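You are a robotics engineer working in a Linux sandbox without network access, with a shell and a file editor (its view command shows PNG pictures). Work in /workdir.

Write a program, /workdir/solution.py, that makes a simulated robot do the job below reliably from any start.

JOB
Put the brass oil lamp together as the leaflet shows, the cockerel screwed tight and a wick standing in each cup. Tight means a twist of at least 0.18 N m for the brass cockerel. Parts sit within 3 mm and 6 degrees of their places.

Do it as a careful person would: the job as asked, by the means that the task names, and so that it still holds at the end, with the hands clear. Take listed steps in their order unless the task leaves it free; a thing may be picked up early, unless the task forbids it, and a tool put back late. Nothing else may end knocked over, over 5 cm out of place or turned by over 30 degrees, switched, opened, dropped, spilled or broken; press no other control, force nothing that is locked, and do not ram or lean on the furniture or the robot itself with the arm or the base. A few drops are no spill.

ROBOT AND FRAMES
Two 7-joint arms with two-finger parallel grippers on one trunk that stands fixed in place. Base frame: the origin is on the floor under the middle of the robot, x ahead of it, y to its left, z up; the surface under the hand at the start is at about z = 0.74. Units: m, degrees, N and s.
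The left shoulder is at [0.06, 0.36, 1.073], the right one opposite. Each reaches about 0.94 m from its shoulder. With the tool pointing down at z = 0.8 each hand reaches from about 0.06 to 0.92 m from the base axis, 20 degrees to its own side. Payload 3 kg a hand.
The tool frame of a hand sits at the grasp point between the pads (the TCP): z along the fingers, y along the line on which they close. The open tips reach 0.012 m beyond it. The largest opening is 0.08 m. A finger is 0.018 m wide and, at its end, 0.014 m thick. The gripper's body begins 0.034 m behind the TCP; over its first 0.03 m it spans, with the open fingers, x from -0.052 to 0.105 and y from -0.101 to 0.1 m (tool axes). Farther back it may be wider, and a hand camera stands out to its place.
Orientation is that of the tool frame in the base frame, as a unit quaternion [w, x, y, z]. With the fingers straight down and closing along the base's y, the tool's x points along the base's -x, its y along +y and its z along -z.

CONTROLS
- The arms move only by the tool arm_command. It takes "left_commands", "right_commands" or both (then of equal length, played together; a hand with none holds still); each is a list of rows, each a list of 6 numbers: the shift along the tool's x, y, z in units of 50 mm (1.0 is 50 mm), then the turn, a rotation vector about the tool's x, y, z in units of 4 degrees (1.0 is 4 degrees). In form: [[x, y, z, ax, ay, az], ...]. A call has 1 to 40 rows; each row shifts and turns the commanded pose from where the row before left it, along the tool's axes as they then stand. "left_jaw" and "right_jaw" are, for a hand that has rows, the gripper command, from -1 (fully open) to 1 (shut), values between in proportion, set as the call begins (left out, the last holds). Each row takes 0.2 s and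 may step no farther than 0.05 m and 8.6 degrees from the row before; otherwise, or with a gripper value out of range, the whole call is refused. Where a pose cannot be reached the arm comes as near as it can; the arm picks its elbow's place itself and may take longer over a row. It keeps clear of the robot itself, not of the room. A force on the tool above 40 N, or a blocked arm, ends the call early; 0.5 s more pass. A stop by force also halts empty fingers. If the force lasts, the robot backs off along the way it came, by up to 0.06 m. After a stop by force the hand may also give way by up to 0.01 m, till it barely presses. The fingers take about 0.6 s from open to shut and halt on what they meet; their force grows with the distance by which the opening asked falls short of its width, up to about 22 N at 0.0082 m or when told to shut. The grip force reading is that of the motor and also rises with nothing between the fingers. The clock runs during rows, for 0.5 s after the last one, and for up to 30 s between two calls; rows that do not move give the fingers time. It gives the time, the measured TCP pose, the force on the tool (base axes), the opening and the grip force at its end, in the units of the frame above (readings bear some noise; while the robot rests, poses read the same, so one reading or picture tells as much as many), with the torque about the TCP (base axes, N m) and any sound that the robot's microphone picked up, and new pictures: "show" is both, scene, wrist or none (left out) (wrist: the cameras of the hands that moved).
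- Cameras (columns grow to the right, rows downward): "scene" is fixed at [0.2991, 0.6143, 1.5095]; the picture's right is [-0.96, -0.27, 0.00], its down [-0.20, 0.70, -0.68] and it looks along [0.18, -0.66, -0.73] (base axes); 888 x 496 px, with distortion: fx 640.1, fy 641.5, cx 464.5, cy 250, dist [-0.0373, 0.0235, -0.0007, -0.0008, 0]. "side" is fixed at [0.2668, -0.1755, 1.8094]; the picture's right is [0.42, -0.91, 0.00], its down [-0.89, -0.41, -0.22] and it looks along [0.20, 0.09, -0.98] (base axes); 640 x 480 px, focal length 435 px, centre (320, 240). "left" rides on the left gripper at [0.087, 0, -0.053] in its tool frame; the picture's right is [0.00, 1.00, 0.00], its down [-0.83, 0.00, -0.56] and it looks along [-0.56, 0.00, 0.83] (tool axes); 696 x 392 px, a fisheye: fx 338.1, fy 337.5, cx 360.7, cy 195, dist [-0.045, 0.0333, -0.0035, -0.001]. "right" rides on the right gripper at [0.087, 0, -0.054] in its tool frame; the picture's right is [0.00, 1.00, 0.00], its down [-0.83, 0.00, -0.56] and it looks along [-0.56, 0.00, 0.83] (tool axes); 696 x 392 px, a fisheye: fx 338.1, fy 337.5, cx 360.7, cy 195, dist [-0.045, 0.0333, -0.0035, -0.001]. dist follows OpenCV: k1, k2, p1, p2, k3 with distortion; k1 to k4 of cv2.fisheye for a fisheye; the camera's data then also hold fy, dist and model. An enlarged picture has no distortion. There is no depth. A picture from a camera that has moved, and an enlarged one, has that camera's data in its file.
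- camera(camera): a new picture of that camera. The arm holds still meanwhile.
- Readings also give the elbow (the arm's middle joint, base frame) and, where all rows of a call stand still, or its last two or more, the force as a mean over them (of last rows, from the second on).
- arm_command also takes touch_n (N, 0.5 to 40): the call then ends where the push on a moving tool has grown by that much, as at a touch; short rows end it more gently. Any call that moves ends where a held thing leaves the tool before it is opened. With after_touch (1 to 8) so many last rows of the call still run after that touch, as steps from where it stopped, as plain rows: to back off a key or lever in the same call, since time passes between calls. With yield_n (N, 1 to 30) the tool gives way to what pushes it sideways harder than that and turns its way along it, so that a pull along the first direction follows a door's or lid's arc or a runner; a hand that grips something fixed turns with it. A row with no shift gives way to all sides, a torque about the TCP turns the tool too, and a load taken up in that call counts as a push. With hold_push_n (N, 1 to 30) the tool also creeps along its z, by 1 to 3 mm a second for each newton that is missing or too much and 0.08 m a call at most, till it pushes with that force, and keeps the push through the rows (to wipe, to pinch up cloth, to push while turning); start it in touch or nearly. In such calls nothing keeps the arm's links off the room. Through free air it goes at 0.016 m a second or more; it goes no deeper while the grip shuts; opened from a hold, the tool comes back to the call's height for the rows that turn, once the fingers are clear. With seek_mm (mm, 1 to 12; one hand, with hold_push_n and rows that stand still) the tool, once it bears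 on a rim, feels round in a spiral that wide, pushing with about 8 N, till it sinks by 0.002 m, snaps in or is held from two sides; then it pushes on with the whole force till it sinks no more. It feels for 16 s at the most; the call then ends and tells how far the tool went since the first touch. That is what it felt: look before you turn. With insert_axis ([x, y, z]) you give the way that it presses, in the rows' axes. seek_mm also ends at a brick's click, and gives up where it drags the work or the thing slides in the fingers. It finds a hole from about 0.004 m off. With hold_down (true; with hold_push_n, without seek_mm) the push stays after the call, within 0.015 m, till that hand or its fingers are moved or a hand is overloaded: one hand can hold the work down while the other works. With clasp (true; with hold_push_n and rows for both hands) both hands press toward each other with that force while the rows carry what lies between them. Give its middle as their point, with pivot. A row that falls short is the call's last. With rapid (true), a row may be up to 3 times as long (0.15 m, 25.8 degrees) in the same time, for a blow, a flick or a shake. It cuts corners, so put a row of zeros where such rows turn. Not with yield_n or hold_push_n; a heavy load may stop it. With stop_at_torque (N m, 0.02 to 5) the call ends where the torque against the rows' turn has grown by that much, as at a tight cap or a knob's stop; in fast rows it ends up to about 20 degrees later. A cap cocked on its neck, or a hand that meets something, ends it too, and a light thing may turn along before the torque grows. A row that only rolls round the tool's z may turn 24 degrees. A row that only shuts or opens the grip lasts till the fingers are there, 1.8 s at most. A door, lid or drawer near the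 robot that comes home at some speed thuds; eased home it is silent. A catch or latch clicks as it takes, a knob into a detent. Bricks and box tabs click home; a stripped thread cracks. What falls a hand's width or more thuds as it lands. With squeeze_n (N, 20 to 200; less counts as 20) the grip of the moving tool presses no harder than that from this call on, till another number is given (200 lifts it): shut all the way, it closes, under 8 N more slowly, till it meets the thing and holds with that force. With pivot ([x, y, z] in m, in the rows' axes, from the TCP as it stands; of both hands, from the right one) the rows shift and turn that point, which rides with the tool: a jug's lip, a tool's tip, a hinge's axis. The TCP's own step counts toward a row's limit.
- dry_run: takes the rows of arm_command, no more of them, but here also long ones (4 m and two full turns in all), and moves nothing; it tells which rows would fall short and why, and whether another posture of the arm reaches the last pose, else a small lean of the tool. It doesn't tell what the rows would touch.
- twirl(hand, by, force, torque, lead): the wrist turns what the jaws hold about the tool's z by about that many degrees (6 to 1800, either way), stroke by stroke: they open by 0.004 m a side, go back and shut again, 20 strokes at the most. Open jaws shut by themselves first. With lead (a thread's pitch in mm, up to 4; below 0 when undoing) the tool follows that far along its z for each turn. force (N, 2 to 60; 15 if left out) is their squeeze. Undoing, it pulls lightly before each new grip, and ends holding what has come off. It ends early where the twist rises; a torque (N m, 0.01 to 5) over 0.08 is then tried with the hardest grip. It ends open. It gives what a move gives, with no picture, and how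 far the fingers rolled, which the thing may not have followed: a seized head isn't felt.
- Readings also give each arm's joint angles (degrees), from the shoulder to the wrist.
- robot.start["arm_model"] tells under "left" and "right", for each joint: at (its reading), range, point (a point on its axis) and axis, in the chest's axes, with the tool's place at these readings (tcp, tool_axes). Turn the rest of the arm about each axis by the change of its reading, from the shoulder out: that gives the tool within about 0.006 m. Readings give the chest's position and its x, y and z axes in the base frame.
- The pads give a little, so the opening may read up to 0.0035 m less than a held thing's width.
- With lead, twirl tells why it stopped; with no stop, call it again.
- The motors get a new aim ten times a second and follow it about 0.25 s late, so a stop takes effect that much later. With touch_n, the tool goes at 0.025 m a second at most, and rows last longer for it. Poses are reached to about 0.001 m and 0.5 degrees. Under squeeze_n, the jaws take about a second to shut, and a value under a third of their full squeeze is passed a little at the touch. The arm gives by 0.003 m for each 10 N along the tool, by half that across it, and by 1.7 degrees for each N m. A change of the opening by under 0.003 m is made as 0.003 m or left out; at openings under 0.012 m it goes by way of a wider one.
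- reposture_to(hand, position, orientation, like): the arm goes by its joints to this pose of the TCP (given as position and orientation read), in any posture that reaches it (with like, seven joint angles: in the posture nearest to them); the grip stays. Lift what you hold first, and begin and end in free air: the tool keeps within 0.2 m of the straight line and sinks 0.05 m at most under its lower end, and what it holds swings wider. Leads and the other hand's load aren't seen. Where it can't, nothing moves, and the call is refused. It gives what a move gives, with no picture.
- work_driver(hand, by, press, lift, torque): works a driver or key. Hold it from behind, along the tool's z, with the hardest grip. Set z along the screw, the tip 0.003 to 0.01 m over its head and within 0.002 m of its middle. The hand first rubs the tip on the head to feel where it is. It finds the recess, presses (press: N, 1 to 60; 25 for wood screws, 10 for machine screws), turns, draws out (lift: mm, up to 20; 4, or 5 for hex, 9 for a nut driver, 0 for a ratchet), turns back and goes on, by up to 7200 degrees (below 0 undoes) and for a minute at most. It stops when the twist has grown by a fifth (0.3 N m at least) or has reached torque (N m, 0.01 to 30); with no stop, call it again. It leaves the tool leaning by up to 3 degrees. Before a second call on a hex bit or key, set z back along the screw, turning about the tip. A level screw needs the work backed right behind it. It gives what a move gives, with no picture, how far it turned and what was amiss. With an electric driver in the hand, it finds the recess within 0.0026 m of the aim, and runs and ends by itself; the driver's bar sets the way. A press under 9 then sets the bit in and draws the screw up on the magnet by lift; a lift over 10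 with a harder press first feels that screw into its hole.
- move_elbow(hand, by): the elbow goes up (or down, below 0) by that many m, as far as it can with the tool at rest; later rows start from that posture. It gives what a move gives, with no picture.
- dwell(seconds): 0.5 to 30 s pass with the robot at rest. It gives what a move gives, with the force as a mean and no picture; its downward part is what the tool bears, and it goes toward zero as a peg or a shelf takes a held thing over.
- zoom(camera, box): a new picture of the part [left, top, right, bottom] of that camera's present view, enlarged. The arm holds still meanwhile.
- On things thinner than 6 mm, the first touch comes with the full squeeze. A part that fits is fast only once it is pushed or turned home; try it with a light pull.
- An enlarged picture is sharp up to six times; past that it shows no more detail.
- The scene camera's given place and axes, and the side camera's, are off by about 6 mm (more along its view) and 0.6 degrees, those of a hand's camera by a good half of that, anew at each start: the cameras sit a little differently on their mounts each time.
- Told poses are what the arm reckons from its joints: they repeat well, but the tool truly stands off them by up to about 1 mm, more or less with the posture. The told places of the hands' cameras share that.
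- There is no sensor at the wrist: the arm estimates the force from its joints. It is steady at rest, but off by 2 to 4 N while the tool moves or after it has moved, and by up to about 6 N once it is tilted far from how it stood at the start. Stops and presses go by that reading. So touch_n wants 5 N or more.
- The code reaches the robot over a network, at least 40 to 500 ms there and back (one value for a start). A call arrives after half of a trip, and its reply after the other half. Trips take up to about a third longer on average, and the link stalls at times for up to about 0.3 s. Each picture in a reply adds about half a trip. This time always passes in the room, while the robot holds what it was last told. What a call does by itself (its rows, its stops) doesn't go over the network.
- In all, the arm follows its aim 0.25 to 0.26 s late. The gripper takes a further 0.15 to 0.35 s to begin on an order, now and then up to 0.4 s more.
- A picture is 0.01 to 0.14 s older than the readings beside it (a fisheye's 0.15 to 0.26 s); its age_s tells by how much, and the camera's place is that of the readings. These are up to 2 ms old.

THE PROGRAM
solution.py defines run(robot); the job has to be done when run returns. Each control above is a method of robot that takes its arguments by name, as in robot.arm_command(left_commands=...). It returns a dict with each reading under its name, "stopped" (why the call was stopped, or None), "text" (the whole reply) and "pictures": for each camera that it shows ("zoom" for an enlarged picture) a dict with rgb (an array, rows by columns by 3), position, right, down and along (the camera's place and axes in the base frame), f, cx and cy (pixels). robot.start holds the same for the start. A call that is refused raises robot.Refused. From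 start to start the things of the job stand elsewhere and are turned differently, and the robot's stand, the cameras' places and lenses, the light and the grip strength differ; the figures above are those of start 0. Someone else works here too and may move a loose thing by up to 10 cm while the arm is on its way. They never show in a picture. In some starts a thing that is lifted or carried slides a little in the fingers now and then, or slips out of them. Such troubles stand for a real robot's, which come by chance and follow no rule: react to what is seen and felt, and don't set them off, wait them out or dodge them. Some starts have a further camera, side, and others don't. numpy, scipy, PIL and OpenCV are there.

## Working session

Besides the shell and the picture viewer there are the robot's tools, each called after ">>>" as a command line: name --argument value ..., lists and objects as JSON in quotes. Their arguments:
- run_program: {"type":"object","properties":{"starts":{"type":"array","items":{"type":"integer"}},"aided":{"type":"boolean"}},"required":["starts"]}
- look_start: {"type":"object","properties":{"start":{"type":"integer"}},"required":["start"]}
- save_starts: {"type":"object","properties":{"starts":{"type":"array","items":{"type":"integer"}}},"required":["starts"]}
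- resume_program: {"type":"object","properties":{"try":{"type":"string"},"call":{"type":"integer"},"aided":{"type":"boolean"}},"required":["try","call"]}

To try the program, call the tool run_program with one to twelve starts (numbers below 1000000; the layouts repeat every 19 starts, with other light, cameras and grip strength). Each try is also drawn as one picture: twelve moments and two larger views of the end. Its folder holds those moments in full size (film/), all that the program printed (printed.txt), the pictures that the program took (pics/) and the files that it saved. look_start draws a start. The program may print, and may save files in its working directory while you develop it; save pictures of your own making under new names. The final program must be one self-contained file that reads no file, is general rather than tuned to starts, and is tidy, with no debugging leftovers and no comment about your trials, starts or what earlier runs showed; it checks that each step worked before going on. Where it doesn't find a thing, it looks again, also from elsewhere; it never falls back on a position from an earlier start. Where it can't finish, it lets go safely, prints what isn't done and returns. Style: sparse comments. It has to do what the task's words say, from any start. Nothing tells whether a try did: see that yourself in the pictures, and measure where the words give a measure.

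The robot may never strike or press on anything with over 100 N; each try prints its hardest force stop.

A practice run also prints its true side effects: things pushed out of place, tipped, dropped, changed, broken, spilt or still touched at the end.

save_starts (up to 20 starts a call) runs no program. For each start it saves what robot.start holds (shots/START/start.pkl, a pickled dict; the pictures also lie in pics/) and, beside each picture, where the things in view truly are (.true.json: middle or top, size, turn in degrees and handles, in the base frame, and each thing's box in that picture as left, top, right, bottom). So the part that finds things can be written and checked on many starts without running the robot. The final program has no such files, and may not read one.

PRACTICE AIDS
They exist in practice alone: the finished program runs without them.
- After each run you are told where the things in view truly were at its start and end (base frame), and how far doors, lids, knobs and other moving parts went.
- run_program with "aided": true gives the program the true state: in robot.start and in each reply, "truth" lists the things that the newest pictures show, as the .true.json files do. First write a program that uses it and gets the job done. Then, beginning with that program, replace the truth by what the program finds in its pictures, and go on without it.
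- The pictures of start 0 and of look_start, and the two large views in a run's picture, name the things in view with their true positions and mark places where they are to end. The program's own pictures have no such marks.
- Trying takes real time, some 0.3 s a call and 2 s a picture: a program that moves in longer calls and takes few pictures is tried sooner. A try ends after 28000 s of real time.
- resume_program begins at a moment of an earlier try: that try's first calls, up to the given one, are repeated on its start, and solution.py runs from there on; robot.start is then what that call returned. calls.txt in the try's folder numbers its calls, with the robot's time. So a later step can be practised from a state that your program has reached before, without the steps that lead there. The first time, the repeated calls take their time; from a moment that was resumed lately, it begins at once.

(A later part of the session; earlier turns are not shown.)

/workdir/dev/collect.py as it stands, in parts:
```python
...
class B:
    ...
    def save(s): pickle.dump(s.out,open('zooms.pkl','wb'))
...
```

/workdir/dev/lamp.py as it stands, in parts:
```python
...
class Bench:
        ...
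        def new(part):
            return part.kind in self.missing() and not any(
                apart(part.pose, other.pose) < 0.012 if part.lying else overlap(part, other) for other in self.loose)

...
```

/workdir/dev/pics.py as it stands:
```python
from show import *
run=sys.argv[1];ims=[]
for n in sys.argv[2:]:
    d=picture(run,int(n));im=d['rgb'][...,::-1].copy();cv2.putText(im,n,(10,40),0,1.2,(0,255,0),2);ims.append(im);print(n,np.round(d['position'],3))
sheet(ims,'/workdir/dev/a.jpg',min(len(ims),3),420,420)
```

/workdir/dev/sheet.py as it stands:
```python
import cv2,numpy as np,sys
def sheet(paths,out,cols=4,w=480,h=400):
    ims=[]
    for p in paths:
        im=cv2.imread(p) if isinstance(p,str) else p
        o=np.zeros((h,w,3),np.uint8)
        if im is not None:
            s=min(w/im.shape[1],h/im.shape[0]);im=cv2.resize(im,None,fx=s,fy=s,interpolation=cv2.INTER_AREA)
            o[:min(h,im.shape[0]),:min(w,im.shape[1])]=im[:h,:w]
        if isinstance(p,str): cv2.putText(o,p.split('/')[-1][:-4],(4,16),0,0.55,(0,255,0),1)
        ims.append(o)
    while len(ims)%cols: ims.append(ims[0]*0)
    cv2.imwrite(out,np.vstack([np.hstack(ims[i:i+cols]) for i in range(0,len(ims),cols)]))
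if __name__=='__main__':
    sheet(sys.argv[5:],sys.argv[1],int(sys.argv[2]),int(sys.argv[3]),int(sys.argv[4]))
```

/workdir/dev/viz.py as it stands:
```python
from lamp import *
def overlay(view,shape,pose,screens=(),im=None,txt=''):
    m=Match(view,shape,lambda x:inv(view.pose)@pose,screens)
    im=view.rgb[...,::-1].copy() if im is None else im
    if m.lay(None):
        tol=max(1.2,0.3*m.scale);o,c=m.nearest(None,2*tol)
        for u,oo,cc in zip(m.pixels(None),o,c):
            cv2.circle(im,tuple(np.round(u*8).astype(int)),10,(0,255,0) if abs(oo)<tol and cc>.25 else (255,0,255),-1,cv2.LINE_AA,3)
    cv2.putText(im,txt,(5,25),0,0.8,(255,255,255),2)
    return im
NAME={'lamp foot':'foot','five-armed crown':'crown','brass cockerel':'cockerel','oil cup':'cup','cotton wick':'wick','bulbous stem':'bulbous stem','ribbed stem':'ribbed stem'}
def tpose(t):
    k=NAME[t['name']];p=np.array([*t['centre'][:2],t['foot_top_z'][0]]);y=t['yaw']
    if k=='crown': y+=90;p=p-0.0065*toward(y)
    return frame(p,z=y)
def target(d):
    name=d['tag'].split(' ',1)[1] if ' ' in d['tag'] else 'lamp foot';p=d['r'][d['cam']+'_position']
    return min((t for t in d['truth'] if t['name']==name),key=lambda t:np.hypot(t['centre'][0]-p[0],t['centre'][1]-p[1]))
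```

View /workdir/dev/b.jpg

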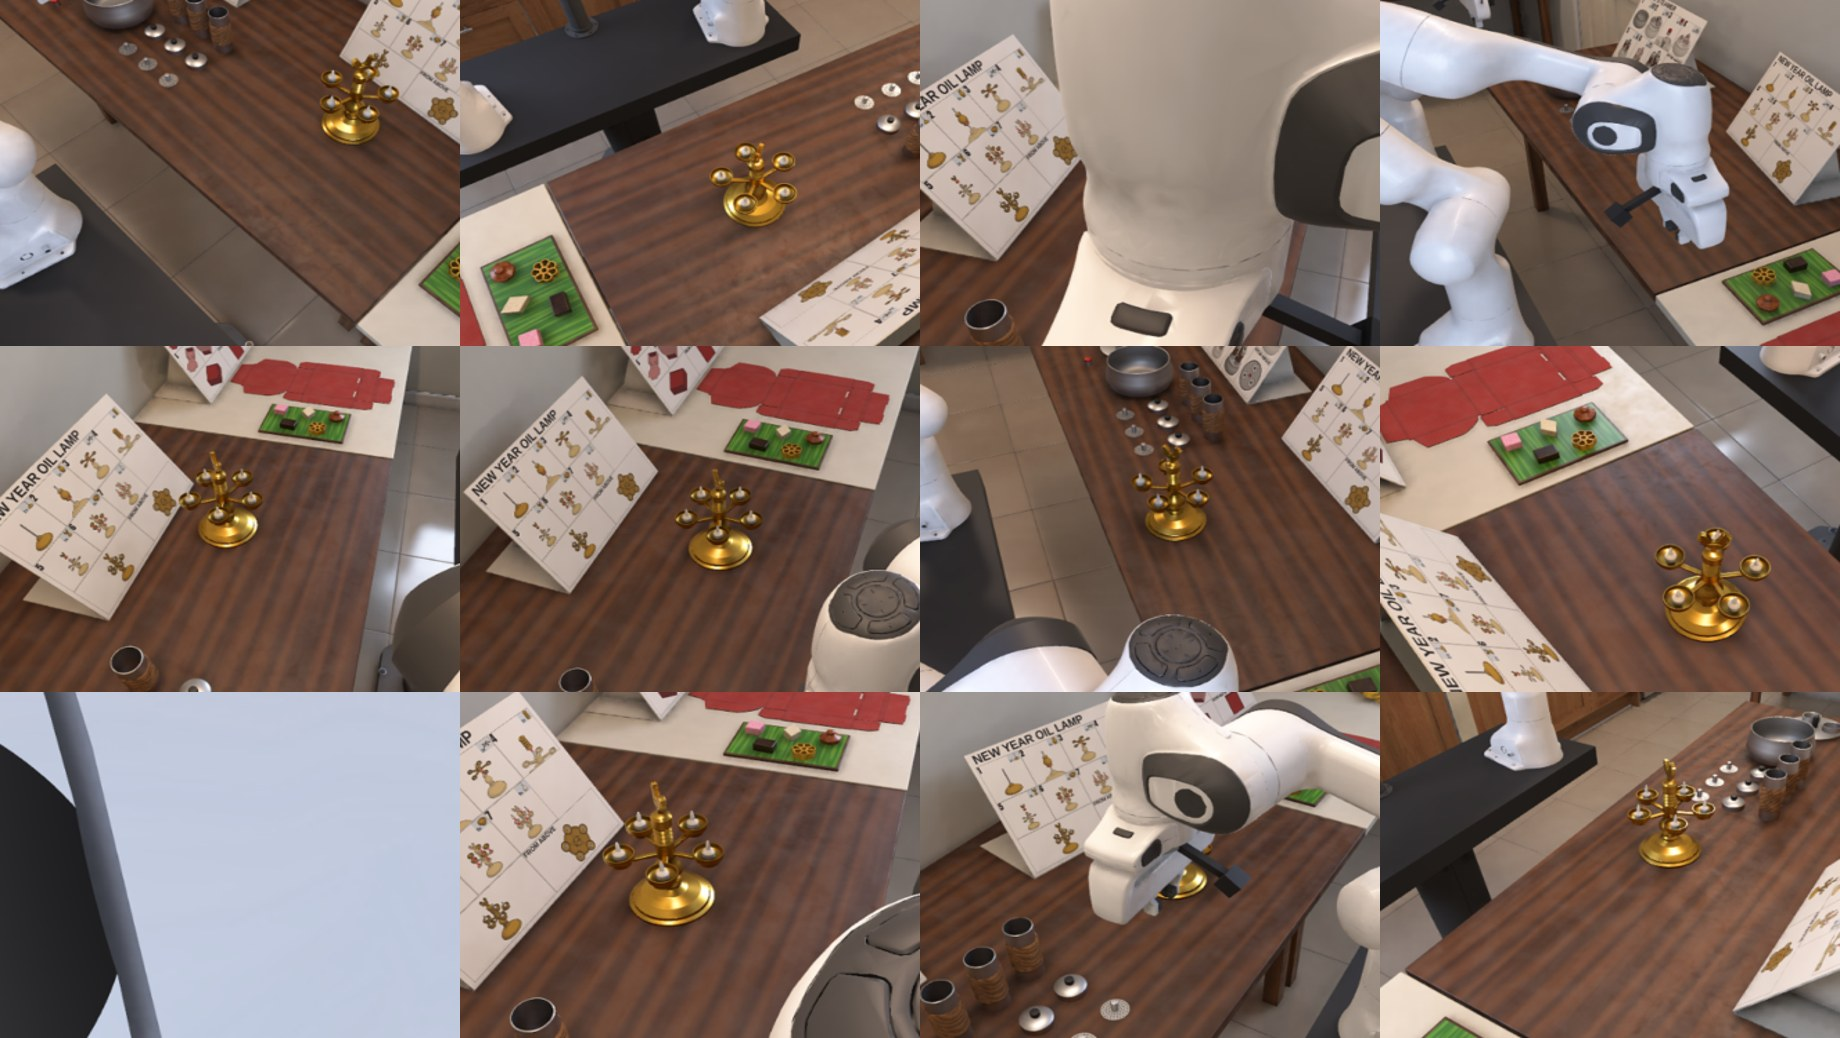

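```bash
cd /workdir; python3 - <<'E'
import glob
from PIL import Image
rows=[]
for s in (158,159,164,166):
    fs=sorted(glob.glob(f'runs/034_start{s}/pics/*.png')+glob.glob(f'runs/034_start{s}/pics/*.jpg'))
    print(s,[f.split('/')[-1] for f in fs[-6:]])
    rows.append([Image.open(f).convert('RGB').resize((300,300)) for f in fs[-6:]])
M=Image.new('RGB',(1800,1200))
for j,r in enumerate(rows):
    for i,im in enumerate(r): M.paste(im,(i*300,j*300))
M.save('dev/b.jpg',quality=88)
E
sed -n 368,389p runs/034_start164/calls.txt; echo; sed -n 430,450p runs/034_start167/calls.txt
```

```text
158 ['562_zoom.png', '567_zoom.png', '568_zoom.png', '569_zoom.png', '570_zoom.png', '571_zoom.png']
159 ['529_zoom.png', '532_zoom.png', '533_zoom.png', '534_zoom.png', '535_zoom.png', '536_zoom.png']
164 ['507_zoom.png', '511_zoom.png', '512_zoom.png', '513_zoom.png', '514_zoom.png', '515_zoom.png']
166 ['605_zoom.png', '609_zoom.png', '610_zoom.png', '611_zoom.png', '612_zoom.png', '613_zoom.png']
368 650.1 s zoom
369 650.4 s zoom
370 651.7 s arm_command
371 653.4 s arm_command
372 654.4 s arm_command
373 656.0 s arm_command
374 657.8 s arm_command
375 659.6 s arm_command
376 659.7 s dry_run
377 660.7 s arm_command
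378 660.8 s dry_run
379 661.3 s dry_run
380 663.5 s arm_command
381 665.3 s arm_command
382 665.4 s zoom
383 666.8 s arm_command
384 668.8 s arm_command
385 669.8 s arm_command
386 671.2 s arm_command
387 675.2 s arm_command
388 675.3 s camera
389 675.5 s camera

430 777.4 s arm_command
431 778.3 s arm_command
432 779.4 s arm_command
433 780.7 s arm_command
434 781.0 s dry_run
435 782.7 s arm_command
436 784.6 s arm_command
437 785.7 s arm_command
438 785.9 s dry_run
439 786.4 s dry_run
440 788.7 s arm_command
441 791.4 s move_elbow
442 793.4 s arm_command
443 793.6 s zoom
444 795.1 s arm_command
445 797.4 s arm_command
446 798.8 s arm_command
447 800.3 s arm_command
448 804.4 s arm_command
449 804.6 s camera
450 804.9 s camera
```

View /workdir/dev/b.jpg

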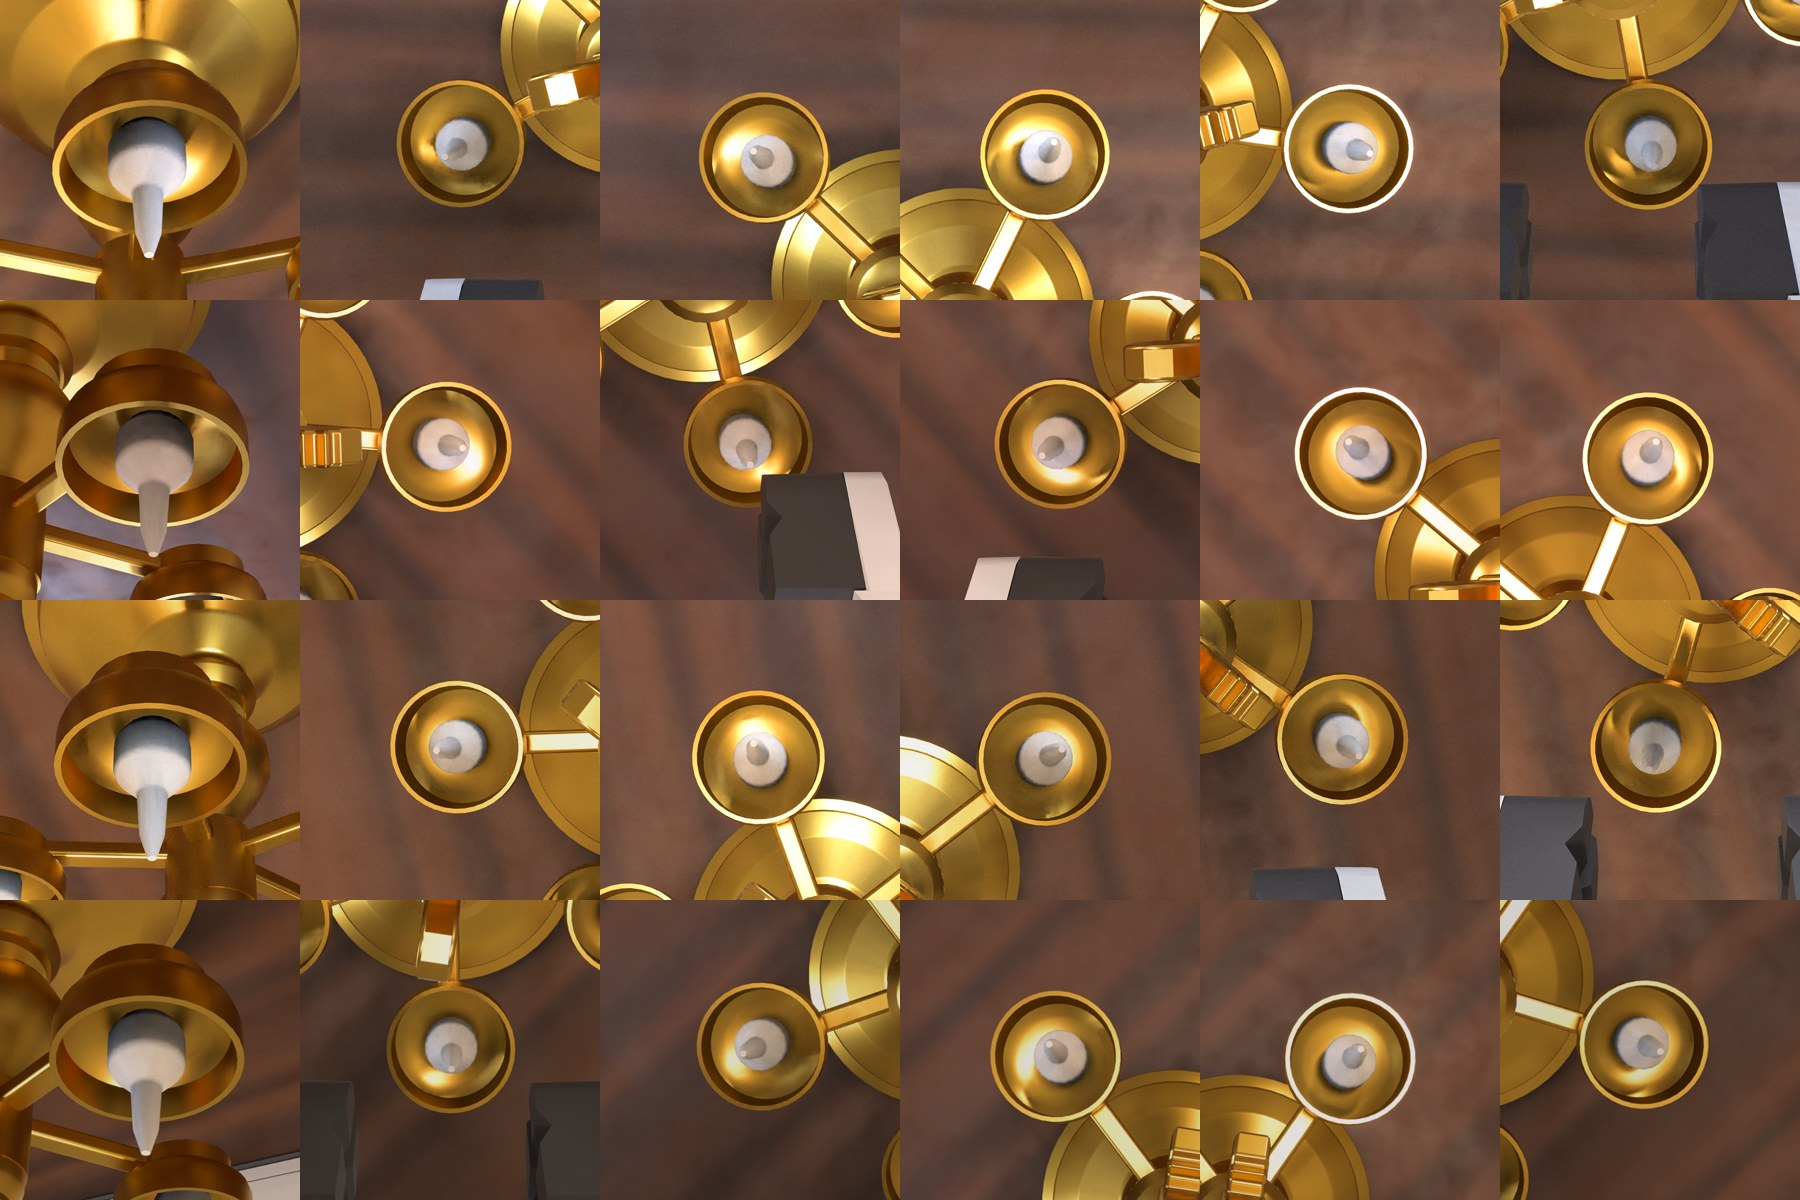

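```bash
cd /workdir/dev; cat show.py | head -40; python3 pics.py 034_start164 368 369 382; cp a.jpg b.jpg; python3 pics.py 034_start167 443; cd ..; grep -n "def reach" -A22 solution.py; grep -n "def fit(" -A42 solution.py; grep -n "def recover" -A30 solution.py
```

```text
"""show.py run call[:idx] ... -> dev/a.jpg overlay of best fit at that call"""
import sys,pickle,json,glob
sys.path.insert(0,'/workdir/dev')
from viz import *
from sheet import sheet
PIECES=list({id(p): p for v in SHAPES.values() for p, _ in v}.values())
def picture(run,n):
    calls=[int(l.split()[0]) for l in open(f'/workdir/runs/{run}/calls.txt') if l.split()[-1] in ('zoom','camera')]
    files=sorted((f for f in glob.glob(f'/workdir/runs/{run}/pics/*.png') if '/000_' not in f),key=lambda f:int(f.split('/')[-1].split('_')[0]))
    f=files[calls.index(n)]
    d=json.load(open(f[:-3]+'json'));d['rgb']=cv2.imread(f)[...,::-1].copy();return d
def fits(run): return pickle.load(open(f'/workdir/runs/{run}/fits.pkl','rb'))
def unpack(run,F):
    n,kind,score,pose,pose0,mount,scr,shape=F[:8]
    return View(picture(run,n),mount),[(PIECES[i],T) for i,T in shape],pose,[(PIECES[i],T) for i,T in scr if i is not None]
if __name__=='__main__':
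    ims=[];run=None
    for a in sys.argv[1:]:
        if 'start' in a: run=a;FF=fits(run);continue
        n,*k=a.split(':');C=[F for F in FF if F[0]==int(n) and (not k or F[1].startswith(k[0]))]
        if not C: ims.append(picture(run,int(n))['rgb'][...,::-1].copy());continue
        F=max(C,key=lambda F:F[2]);ims.append(overlay(*unpack(run,F),txt=f'{n} {F[1]} {F[2]:.2f}'))
    sheet(ims,'/workdir/dev/a.jpg',min(len(ims),3),520,520)
368 [0.65  0.173 0.981]
369 [0.65  0.174 0.981]
382 [0.383 0.17  0.865]
443 [ 0.413 -0.14   0.864]
812:    def reach(self, hand, *stops, within=0.002, touch=7):
813-        """Goes slowly through the stops; False if it ends short of the last, at a touch or at the arm's limit."""
814-        untouched = self.play({hand: self.rows(hand, stops)}, touch_n=touch)
815-        return mismatch(self.tool(hand), stops[-1])[0] < (0.006 if untouched else within)
816-
817-    def go(self, hand, *stops, **options):
818-        if not self.play({hand: self.rows(hand, stops)}, **options):
819-            raise Setback(self.now["stopped"])
820-        if not alike(self.tool(hand), stops[-1], 0.012, 4):
821-            raise Setback(f"the {hand} arm fell short")
822-
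823-    def go_both(self, ends):
824-        if not self.play({hand: self.rows(hand, route(hand, self.tool(hand), end)) for hand, end in ends.items()}):
825-            raise Setback(self.now["stopped"])
826-
827-    def jaws(self, hand, gap):
828-        self.play({hand: []}, gap)
829-
830-    def park(self, hand):
831-        if apart(self.tool(hand), PARKED[hand]) > 0.02:
832-            self.go(hand, *route(hand, self.tool(hand), PARKED[hand]))
833-
834-    def make_way(self, hand):
--
845:    def reaches(self, hand, stops):
846-        poses = [self.tool(hand), *route(hand, self.tool(hand), stops[0]), *stops[1:]]
847-        return "fall short" not in self.robot.dry_run(**{f"{hand}_commands": rows_through(poses)})["text"]
848-
849-    def unwind(self, hand):
850-        """Gives an arm that has run into a joint's end an easy posture, high over the table."""
851-        x, y = self.tool(hand)[:2, 3]
852-        end = overhead(hand, tool_at((x, y, TRAVEL + 0.08), bearing(self.tool(hand)[:3, 3] - SHOULDER[hand])))
853-        self.now = self.robot.reposture_to(hand=hand, position=end[:3, 3].tolist(), like=EASY_JOINTS,
854-                                           orientation=np.roll(Rotation.from_matrix(end[:3, :3]).as_quat(), 1).tolist())
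855-
856-    def look(self, hand):
857-        self.now = self.now | self.robot.camera(camera=hand)
858-        view = View(self.now["pictures"][hand], self.mount[hand])
859-        self.camera[hand] = view, inv(self.tool(hand)) @ view.told
860-        return view
861-
862-    def eye(self, hand, tool):
863-        return tool @ self.camera[hand][1] @ twist(self.mount[hand])
864-
865-    def zoom(self, hand, shape, margin):
866-        view, points = self.camera[hand][0], corners_of(shape)
867-        points = np.vstack([points + margin * toward(side) for side in range(0, 360, 90)])
1574:    def fit(self, hand, goal, leave):
1575-        """Puts the load in its place on the lamp."""
1576-        arms, bench, load = self.arms, self.bench, self.arms.loads[hand]
1577-        arms.travel(hand, approach(leave)[0])
1578-        if not self.sight_load(hand):
1579-            raise Setback(f"the {load.kind} has shifted in the fingers")
1580-        point = bench.seat(hand, goal) + 0.0005 * UP
1581-        if goal.place == COCKEREL:
1582-            point[2] = TABLE + STACK["cockerel"] + THREAD
1583-        tool = seated(leave, load.pose, point)
1584-        if load.kind in STACK:
1585-            tool[2, 3] = max(tool[2, 3], ROD_GRIP_FLOOR)
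1586-        if self.planner.ease(hand, goal, tool) < 0.3 * self.planner.ease(hand, goal, leave):
1587-            raise Setback(f"the {load.kind} hangs too far askew")
1588-        if load.kind in STACK:
1589-            self.lower(hand, tool, ROD_TIP + 0.004 - (tool @ load.pose)[2, 3], 0.002, seek=True)
1590-        else:
1591-            self.lower(hand, tool, 0.015, 0.007 if load.kind == "cup" else 0.003)
1592-        bench.lamp.fitted.add(goal.place)
1593-        if goal.place == COCKEREL:
1594-            bench.lamp.tight, bench.lamp.thread_left = False, THREAD
1595-            del arms.loads[hand]
1596-            self.screw(hand, Posture(hand, leave).yaw, 1)
1597-        self.release(hand)
1598-        bench.confirm(hand, goal.place)
1599-
1600-    def centre_wick(self, hand, place, leave):
1601-        """Lifts a wick that stands off the middle of its cup, and sets it right."""
1602-        arms, bench = self.arms, self.bench
1603-        planned = bench.lamp.part(place).pose
1604-        arms.travel(hand, approach(leave)[0], opening_for(bench.lamp.part(place)))
1605-        bench.judge(place, None)
1606-        wick = bench.examine(hand, place)
1607-        if wick is None:
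1608-            raise Setback("the wick is not as it was seen")
1609-        take, leave = (shifted(leave, (part.pose - planned)[:3, 3]) for part in (wick, bench.lamp.part(place)))
1610-        self.grasp(hand, wick, take)
1611-        arms.go(hand, shifted(take, 0.003 * UP))
1612-        arms.reach(hand, shifted(leave, 0.003 * UP), shifted(leave, 0.0005 * UP))
1613-        self.release(hand)
1614-        bench.confirm(hand, place)
1615-
1616-    def empty_cup(self, place, way, level):
```

View /workdir/dev/b.jpg

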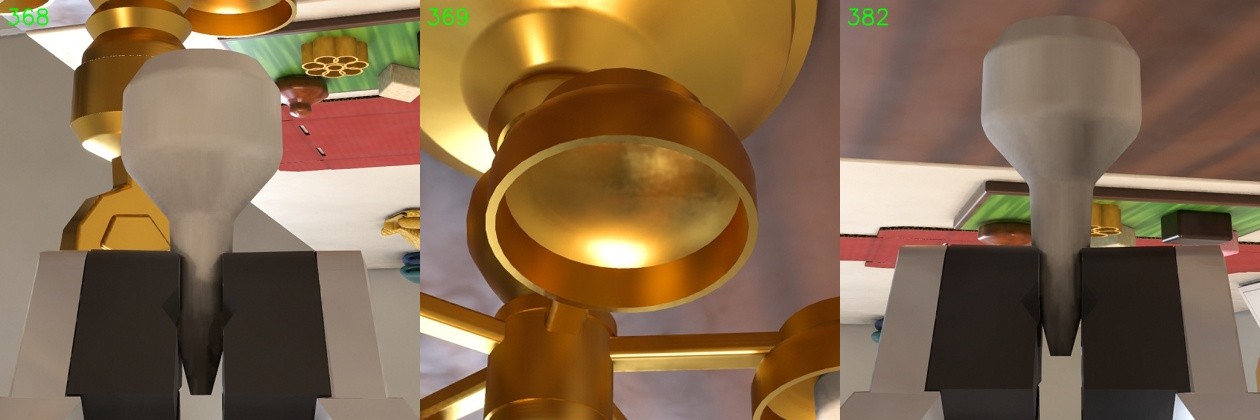

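View /workdir/dev/a.jpg

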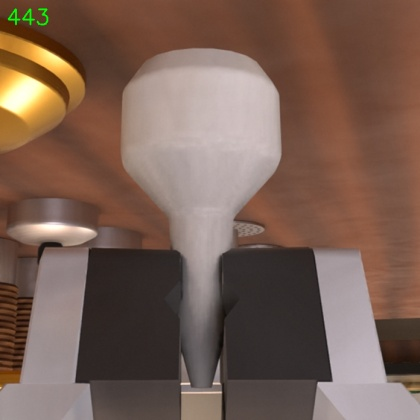

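```bash
cd /workdir; grep -n "def screw" -A48 solution.py; grep -n "^TIGHT\|^FIRM\|TORQUE" solution.py | head; echo ---; grep -n -i "open(\|pickle\|truth\|aided\|imwrite\|imread\|\.save\|import os\|import sys\|debug\|trial\|start [0-9]\|TODO" solution.py; echo ---; grep -n "^import\|^from" solution.py; grep -n "print(" solution.py; grep -c "#" solution.py; for f in dev/final_024.py dev/final_032.py solution.py; do grep "def screw" -A40 $f | md5sum; done; tail -45 solution.py; cmp solution.py runs/034_start167/solution.py && echo same-as-run
```

```text
1633:    def screw_on(self, hand, place, leave):
1634-        """Takes the cockerel on the rod anew, after a fresh look, for some more turns."""
1635-        arms, bench, first_yaw = self.arms, self.bench, Posture(hand, leave).yaw
1636-        arms.travel(hand, approach(leave)[0], 0.07)
1637-        if not (bench.judge(place, bench.examine(hand, place)) and bench.fit_lamp(hand, 0.005, AS_IT_IS)):
1638-            raise Setback("the cockerel is not as it was seen")
1639-        yaw = first_yaw + 4 - (first_yaw + 4 - bearing(bench.lamp.part(place).pose[:, 0])) % 180
1640-        arms.go(hand, *approach(self.on_cockerel(yaw)))
1641-        if not arms.reach(hand, self.on_cockerel(yaw)):
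1642-            raise Setback("something is in the way of the cockerel")
1643-        arms.jaws(hand, 0)
1644-        self.screw(hand, first_yaw, 6)
1645-        self.release(hand)
1646-        bench.confirm(hand, place)
1647-        if bench.lamp.tight:
1648-            bench.sight_lamp()
1649-
1650-    def on_cockerel(self, yaw):
1651-        return tool_at(self.bench.lamp.part(COCKEREL).pose[:3, 3] + HOLD["cockerel"][0] * UP, yaw)
1652-
1653:    def screw(self, hand, first_yaw, strokes):
1654-        """Up to that many half turns about the rod, with a new grip for each."""
1655-        arms, lamp = self.arms, self.bench.lamp
1656-        for stroke in range(strokes):
1657-            if stroke:
1658-                regrip = self.on_cockerel(yaw_of(arms.tool(hand)) + 180)
1659-                arms.jaws(hand, 0.07)
1660-                arms.play({hand: [[0, 0, 0, 0, 0, -5]] * 9})
1661-                arms.go(hand, regrip)
1662-                arms.jaws(hand, 0)
1663-            if abs(arms.gap(hand) - HOLD["cockerel"][1]) > 0.004:
1664-                raise Setback("the fingers lost the cockerel")
1665-            options = {"hold_push_n": 5} if stroke == 0 or lamp.thread_left > THREAD - PITCH else {}
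1666-            for _ in range(6):
1667-                left = Posture(hand, arms.tool(hand)).yaw - first_yaw + 180
1668-                if left < 8:
1669-                    break
1670-                pace = 8 if lamp.thread_left > PITCH * 0.75 else 4
1671-                if self.turn(hand, left, pace, stop_at_torque=STOP_TORQUE, **options):
1672-                    self.slack.append(arms.torque(hand))
1673-                elif self.tighten(hand):
1674-                    # The reading drifts; its drop as the jaws open is the twist that they passed on.
1675-                    twisting = arms.torque(hand)
1676-                    arms.jaws(hand, 0.03)
1677-                    lamp.tight, lamp.thread_left = twisting - arms.torque(hand) > TIGHT_TORQUE, 0.0
1678-                    return
1679-        if lamp.thread_left < -1.5 * THREAD:
1680-            lamp.thread_left = THREAD
1681-            raise Setback("the cockerel does not come tight")
1682-
1683-    def turn(self, hand, degrees, pace, **options):
1684-        arms, lamp = self.arms, self.bench.lamp
1685-        start, axis = arms.tool(hand), lamp.pose[:3, 3]
1686-        poses = [frame(axis - turn / 360 * PITCH * UP, z=-turn) @ shifted(start, -axis)
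1687-                 for turn in np.linspace(0, degrees, int(np.ceil(degrees / pace)) + 1)]
1688-        through = arms.play({hand: rows_through(poses)}, **options)
1689-        lamp.thread_left -= (Posture(hand, start).yaw - Posture(hand, arms.tool(hand)).yaw) / 360 * PITCH
1690-        return through
1691-
1692-    def tighten(self, hand):
1693-        """Turns on in small steps; True once the twist is well over the slack one, or pries the jaws apart."""
1694-        arms, slack = self.arms, np.median(self.slack or [0.15])
1695-        for _ in range(10):
1696-            if not self.turn(hand, 2.5, 1.25):
1697-                raise Setback(arms.now["stopped"])
1698-            if arms.torque(hand) - slack > FIRM_TORQUE or arms.gap(hand) > HOLD["cockerel"][1] + PRIED:
1699-                return True
1700-        return False
1701-
1457:STOP_TORQUE, FIRM_TORQUE, TIGHT_TORQUE, PRIED = 0.32, 0.5, 0.27, 0.0015
1671:                if self.turn(hand, left, pace, stop_at_torque=STOP_TORQUE, **options):
1677:                    lamp.tight, lamp.thread_left = twisting - arms.torque(hand) > TIGHT_TORQUE, 0.0
1698:            if arms.torque(hand) - slack > FIRM_TORQUE or arms.gap(hand) > HOLD["cockerel"][1] + PRIED:
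---
333:    def sweep(self, trials, blur_mm):
334:        """How well the edges lie for each of the trial values."""
339:        poses = np.array([self.place(trial) for trial in trials])
391:    trials = np.array([[*values, *x[len(values):]] for values in itertools.product(*search)])
392:    x, score = refine([match], trials[np.argmax(match.sweep(trials, blur_mm))], spread)
---
2:import copy
3:import itertools
4:from dataclasses import dataclass, field
6:import cv2
7:import numpy as np
8:from scipy import ndimage
9:from scipy.optimize import linear_sum_assignment
10:from scipy.spatial.transform import Rotation
2099:            print(f"Setback: {setback}.")
2116:        print("Not done:", ", ".join(left + ["tightening"] * (not lamp.tight)) or "the last check")
24
da63ebecbc4280641e822558551f48b9  -
da63ebecbc4280641e822558551f48b9  -
da63ebecbc4280641e822558551f48b9  -
        elif COCKEREL in lamp.fitted and not lamp.tight:
            self.work_on(COCKEREL, self.handler.screw_on)
        elif lamp.toppled:
            self.pour_out(min(lamp.toppled))
        elif lamp.off_centre:
            self.work_on(min(lamp.off_centre), self.handler.centre_wick)
        elif lamp.open_places():
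            self.fit_next()
        else:
            return self.inspect()
        return False

    def retire(self):
        if self.arms.loads:
            self.set_down(*self.arms.loads)
        for hand in HANDS:
            self.arms.park(hand)
        return True

    def attempt(self, step):
        """The step's result, or None at a setback, from which the hands draw back before the next step."""
        upset, self.upset, self.tried = self.upset, False, None
        try:
            if upset:
                self.handler.withdraw()
            return step()
        except Exception as setback:
            print(f"Setback: {setback}.")
            self.planner.barred += [self.tried] * bool(self.tried)
            self.surveyed, self.upset, self.setbacks = False, True, self.setbacks + 1


def run(robot):
    job, done = Job(robot), False
    for _ in range(MOST_STEPS):
        done = job.attempt(job.advance)
        if done or job.setbacks >= MOST_SETBACKS:
            break
    for _ in range(5):
        if job.attempt(job.retire):
            break
    if not done:
        lamp = job.bench.lamp
        left = [kind for place, (kind, _) in enumerate(PLACES) if place not in lamp.fitted]
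        print("Not done:", ", ".join(left + ["tightening"] * (not lamp.tight)) or "the last check")
same-as-run
```

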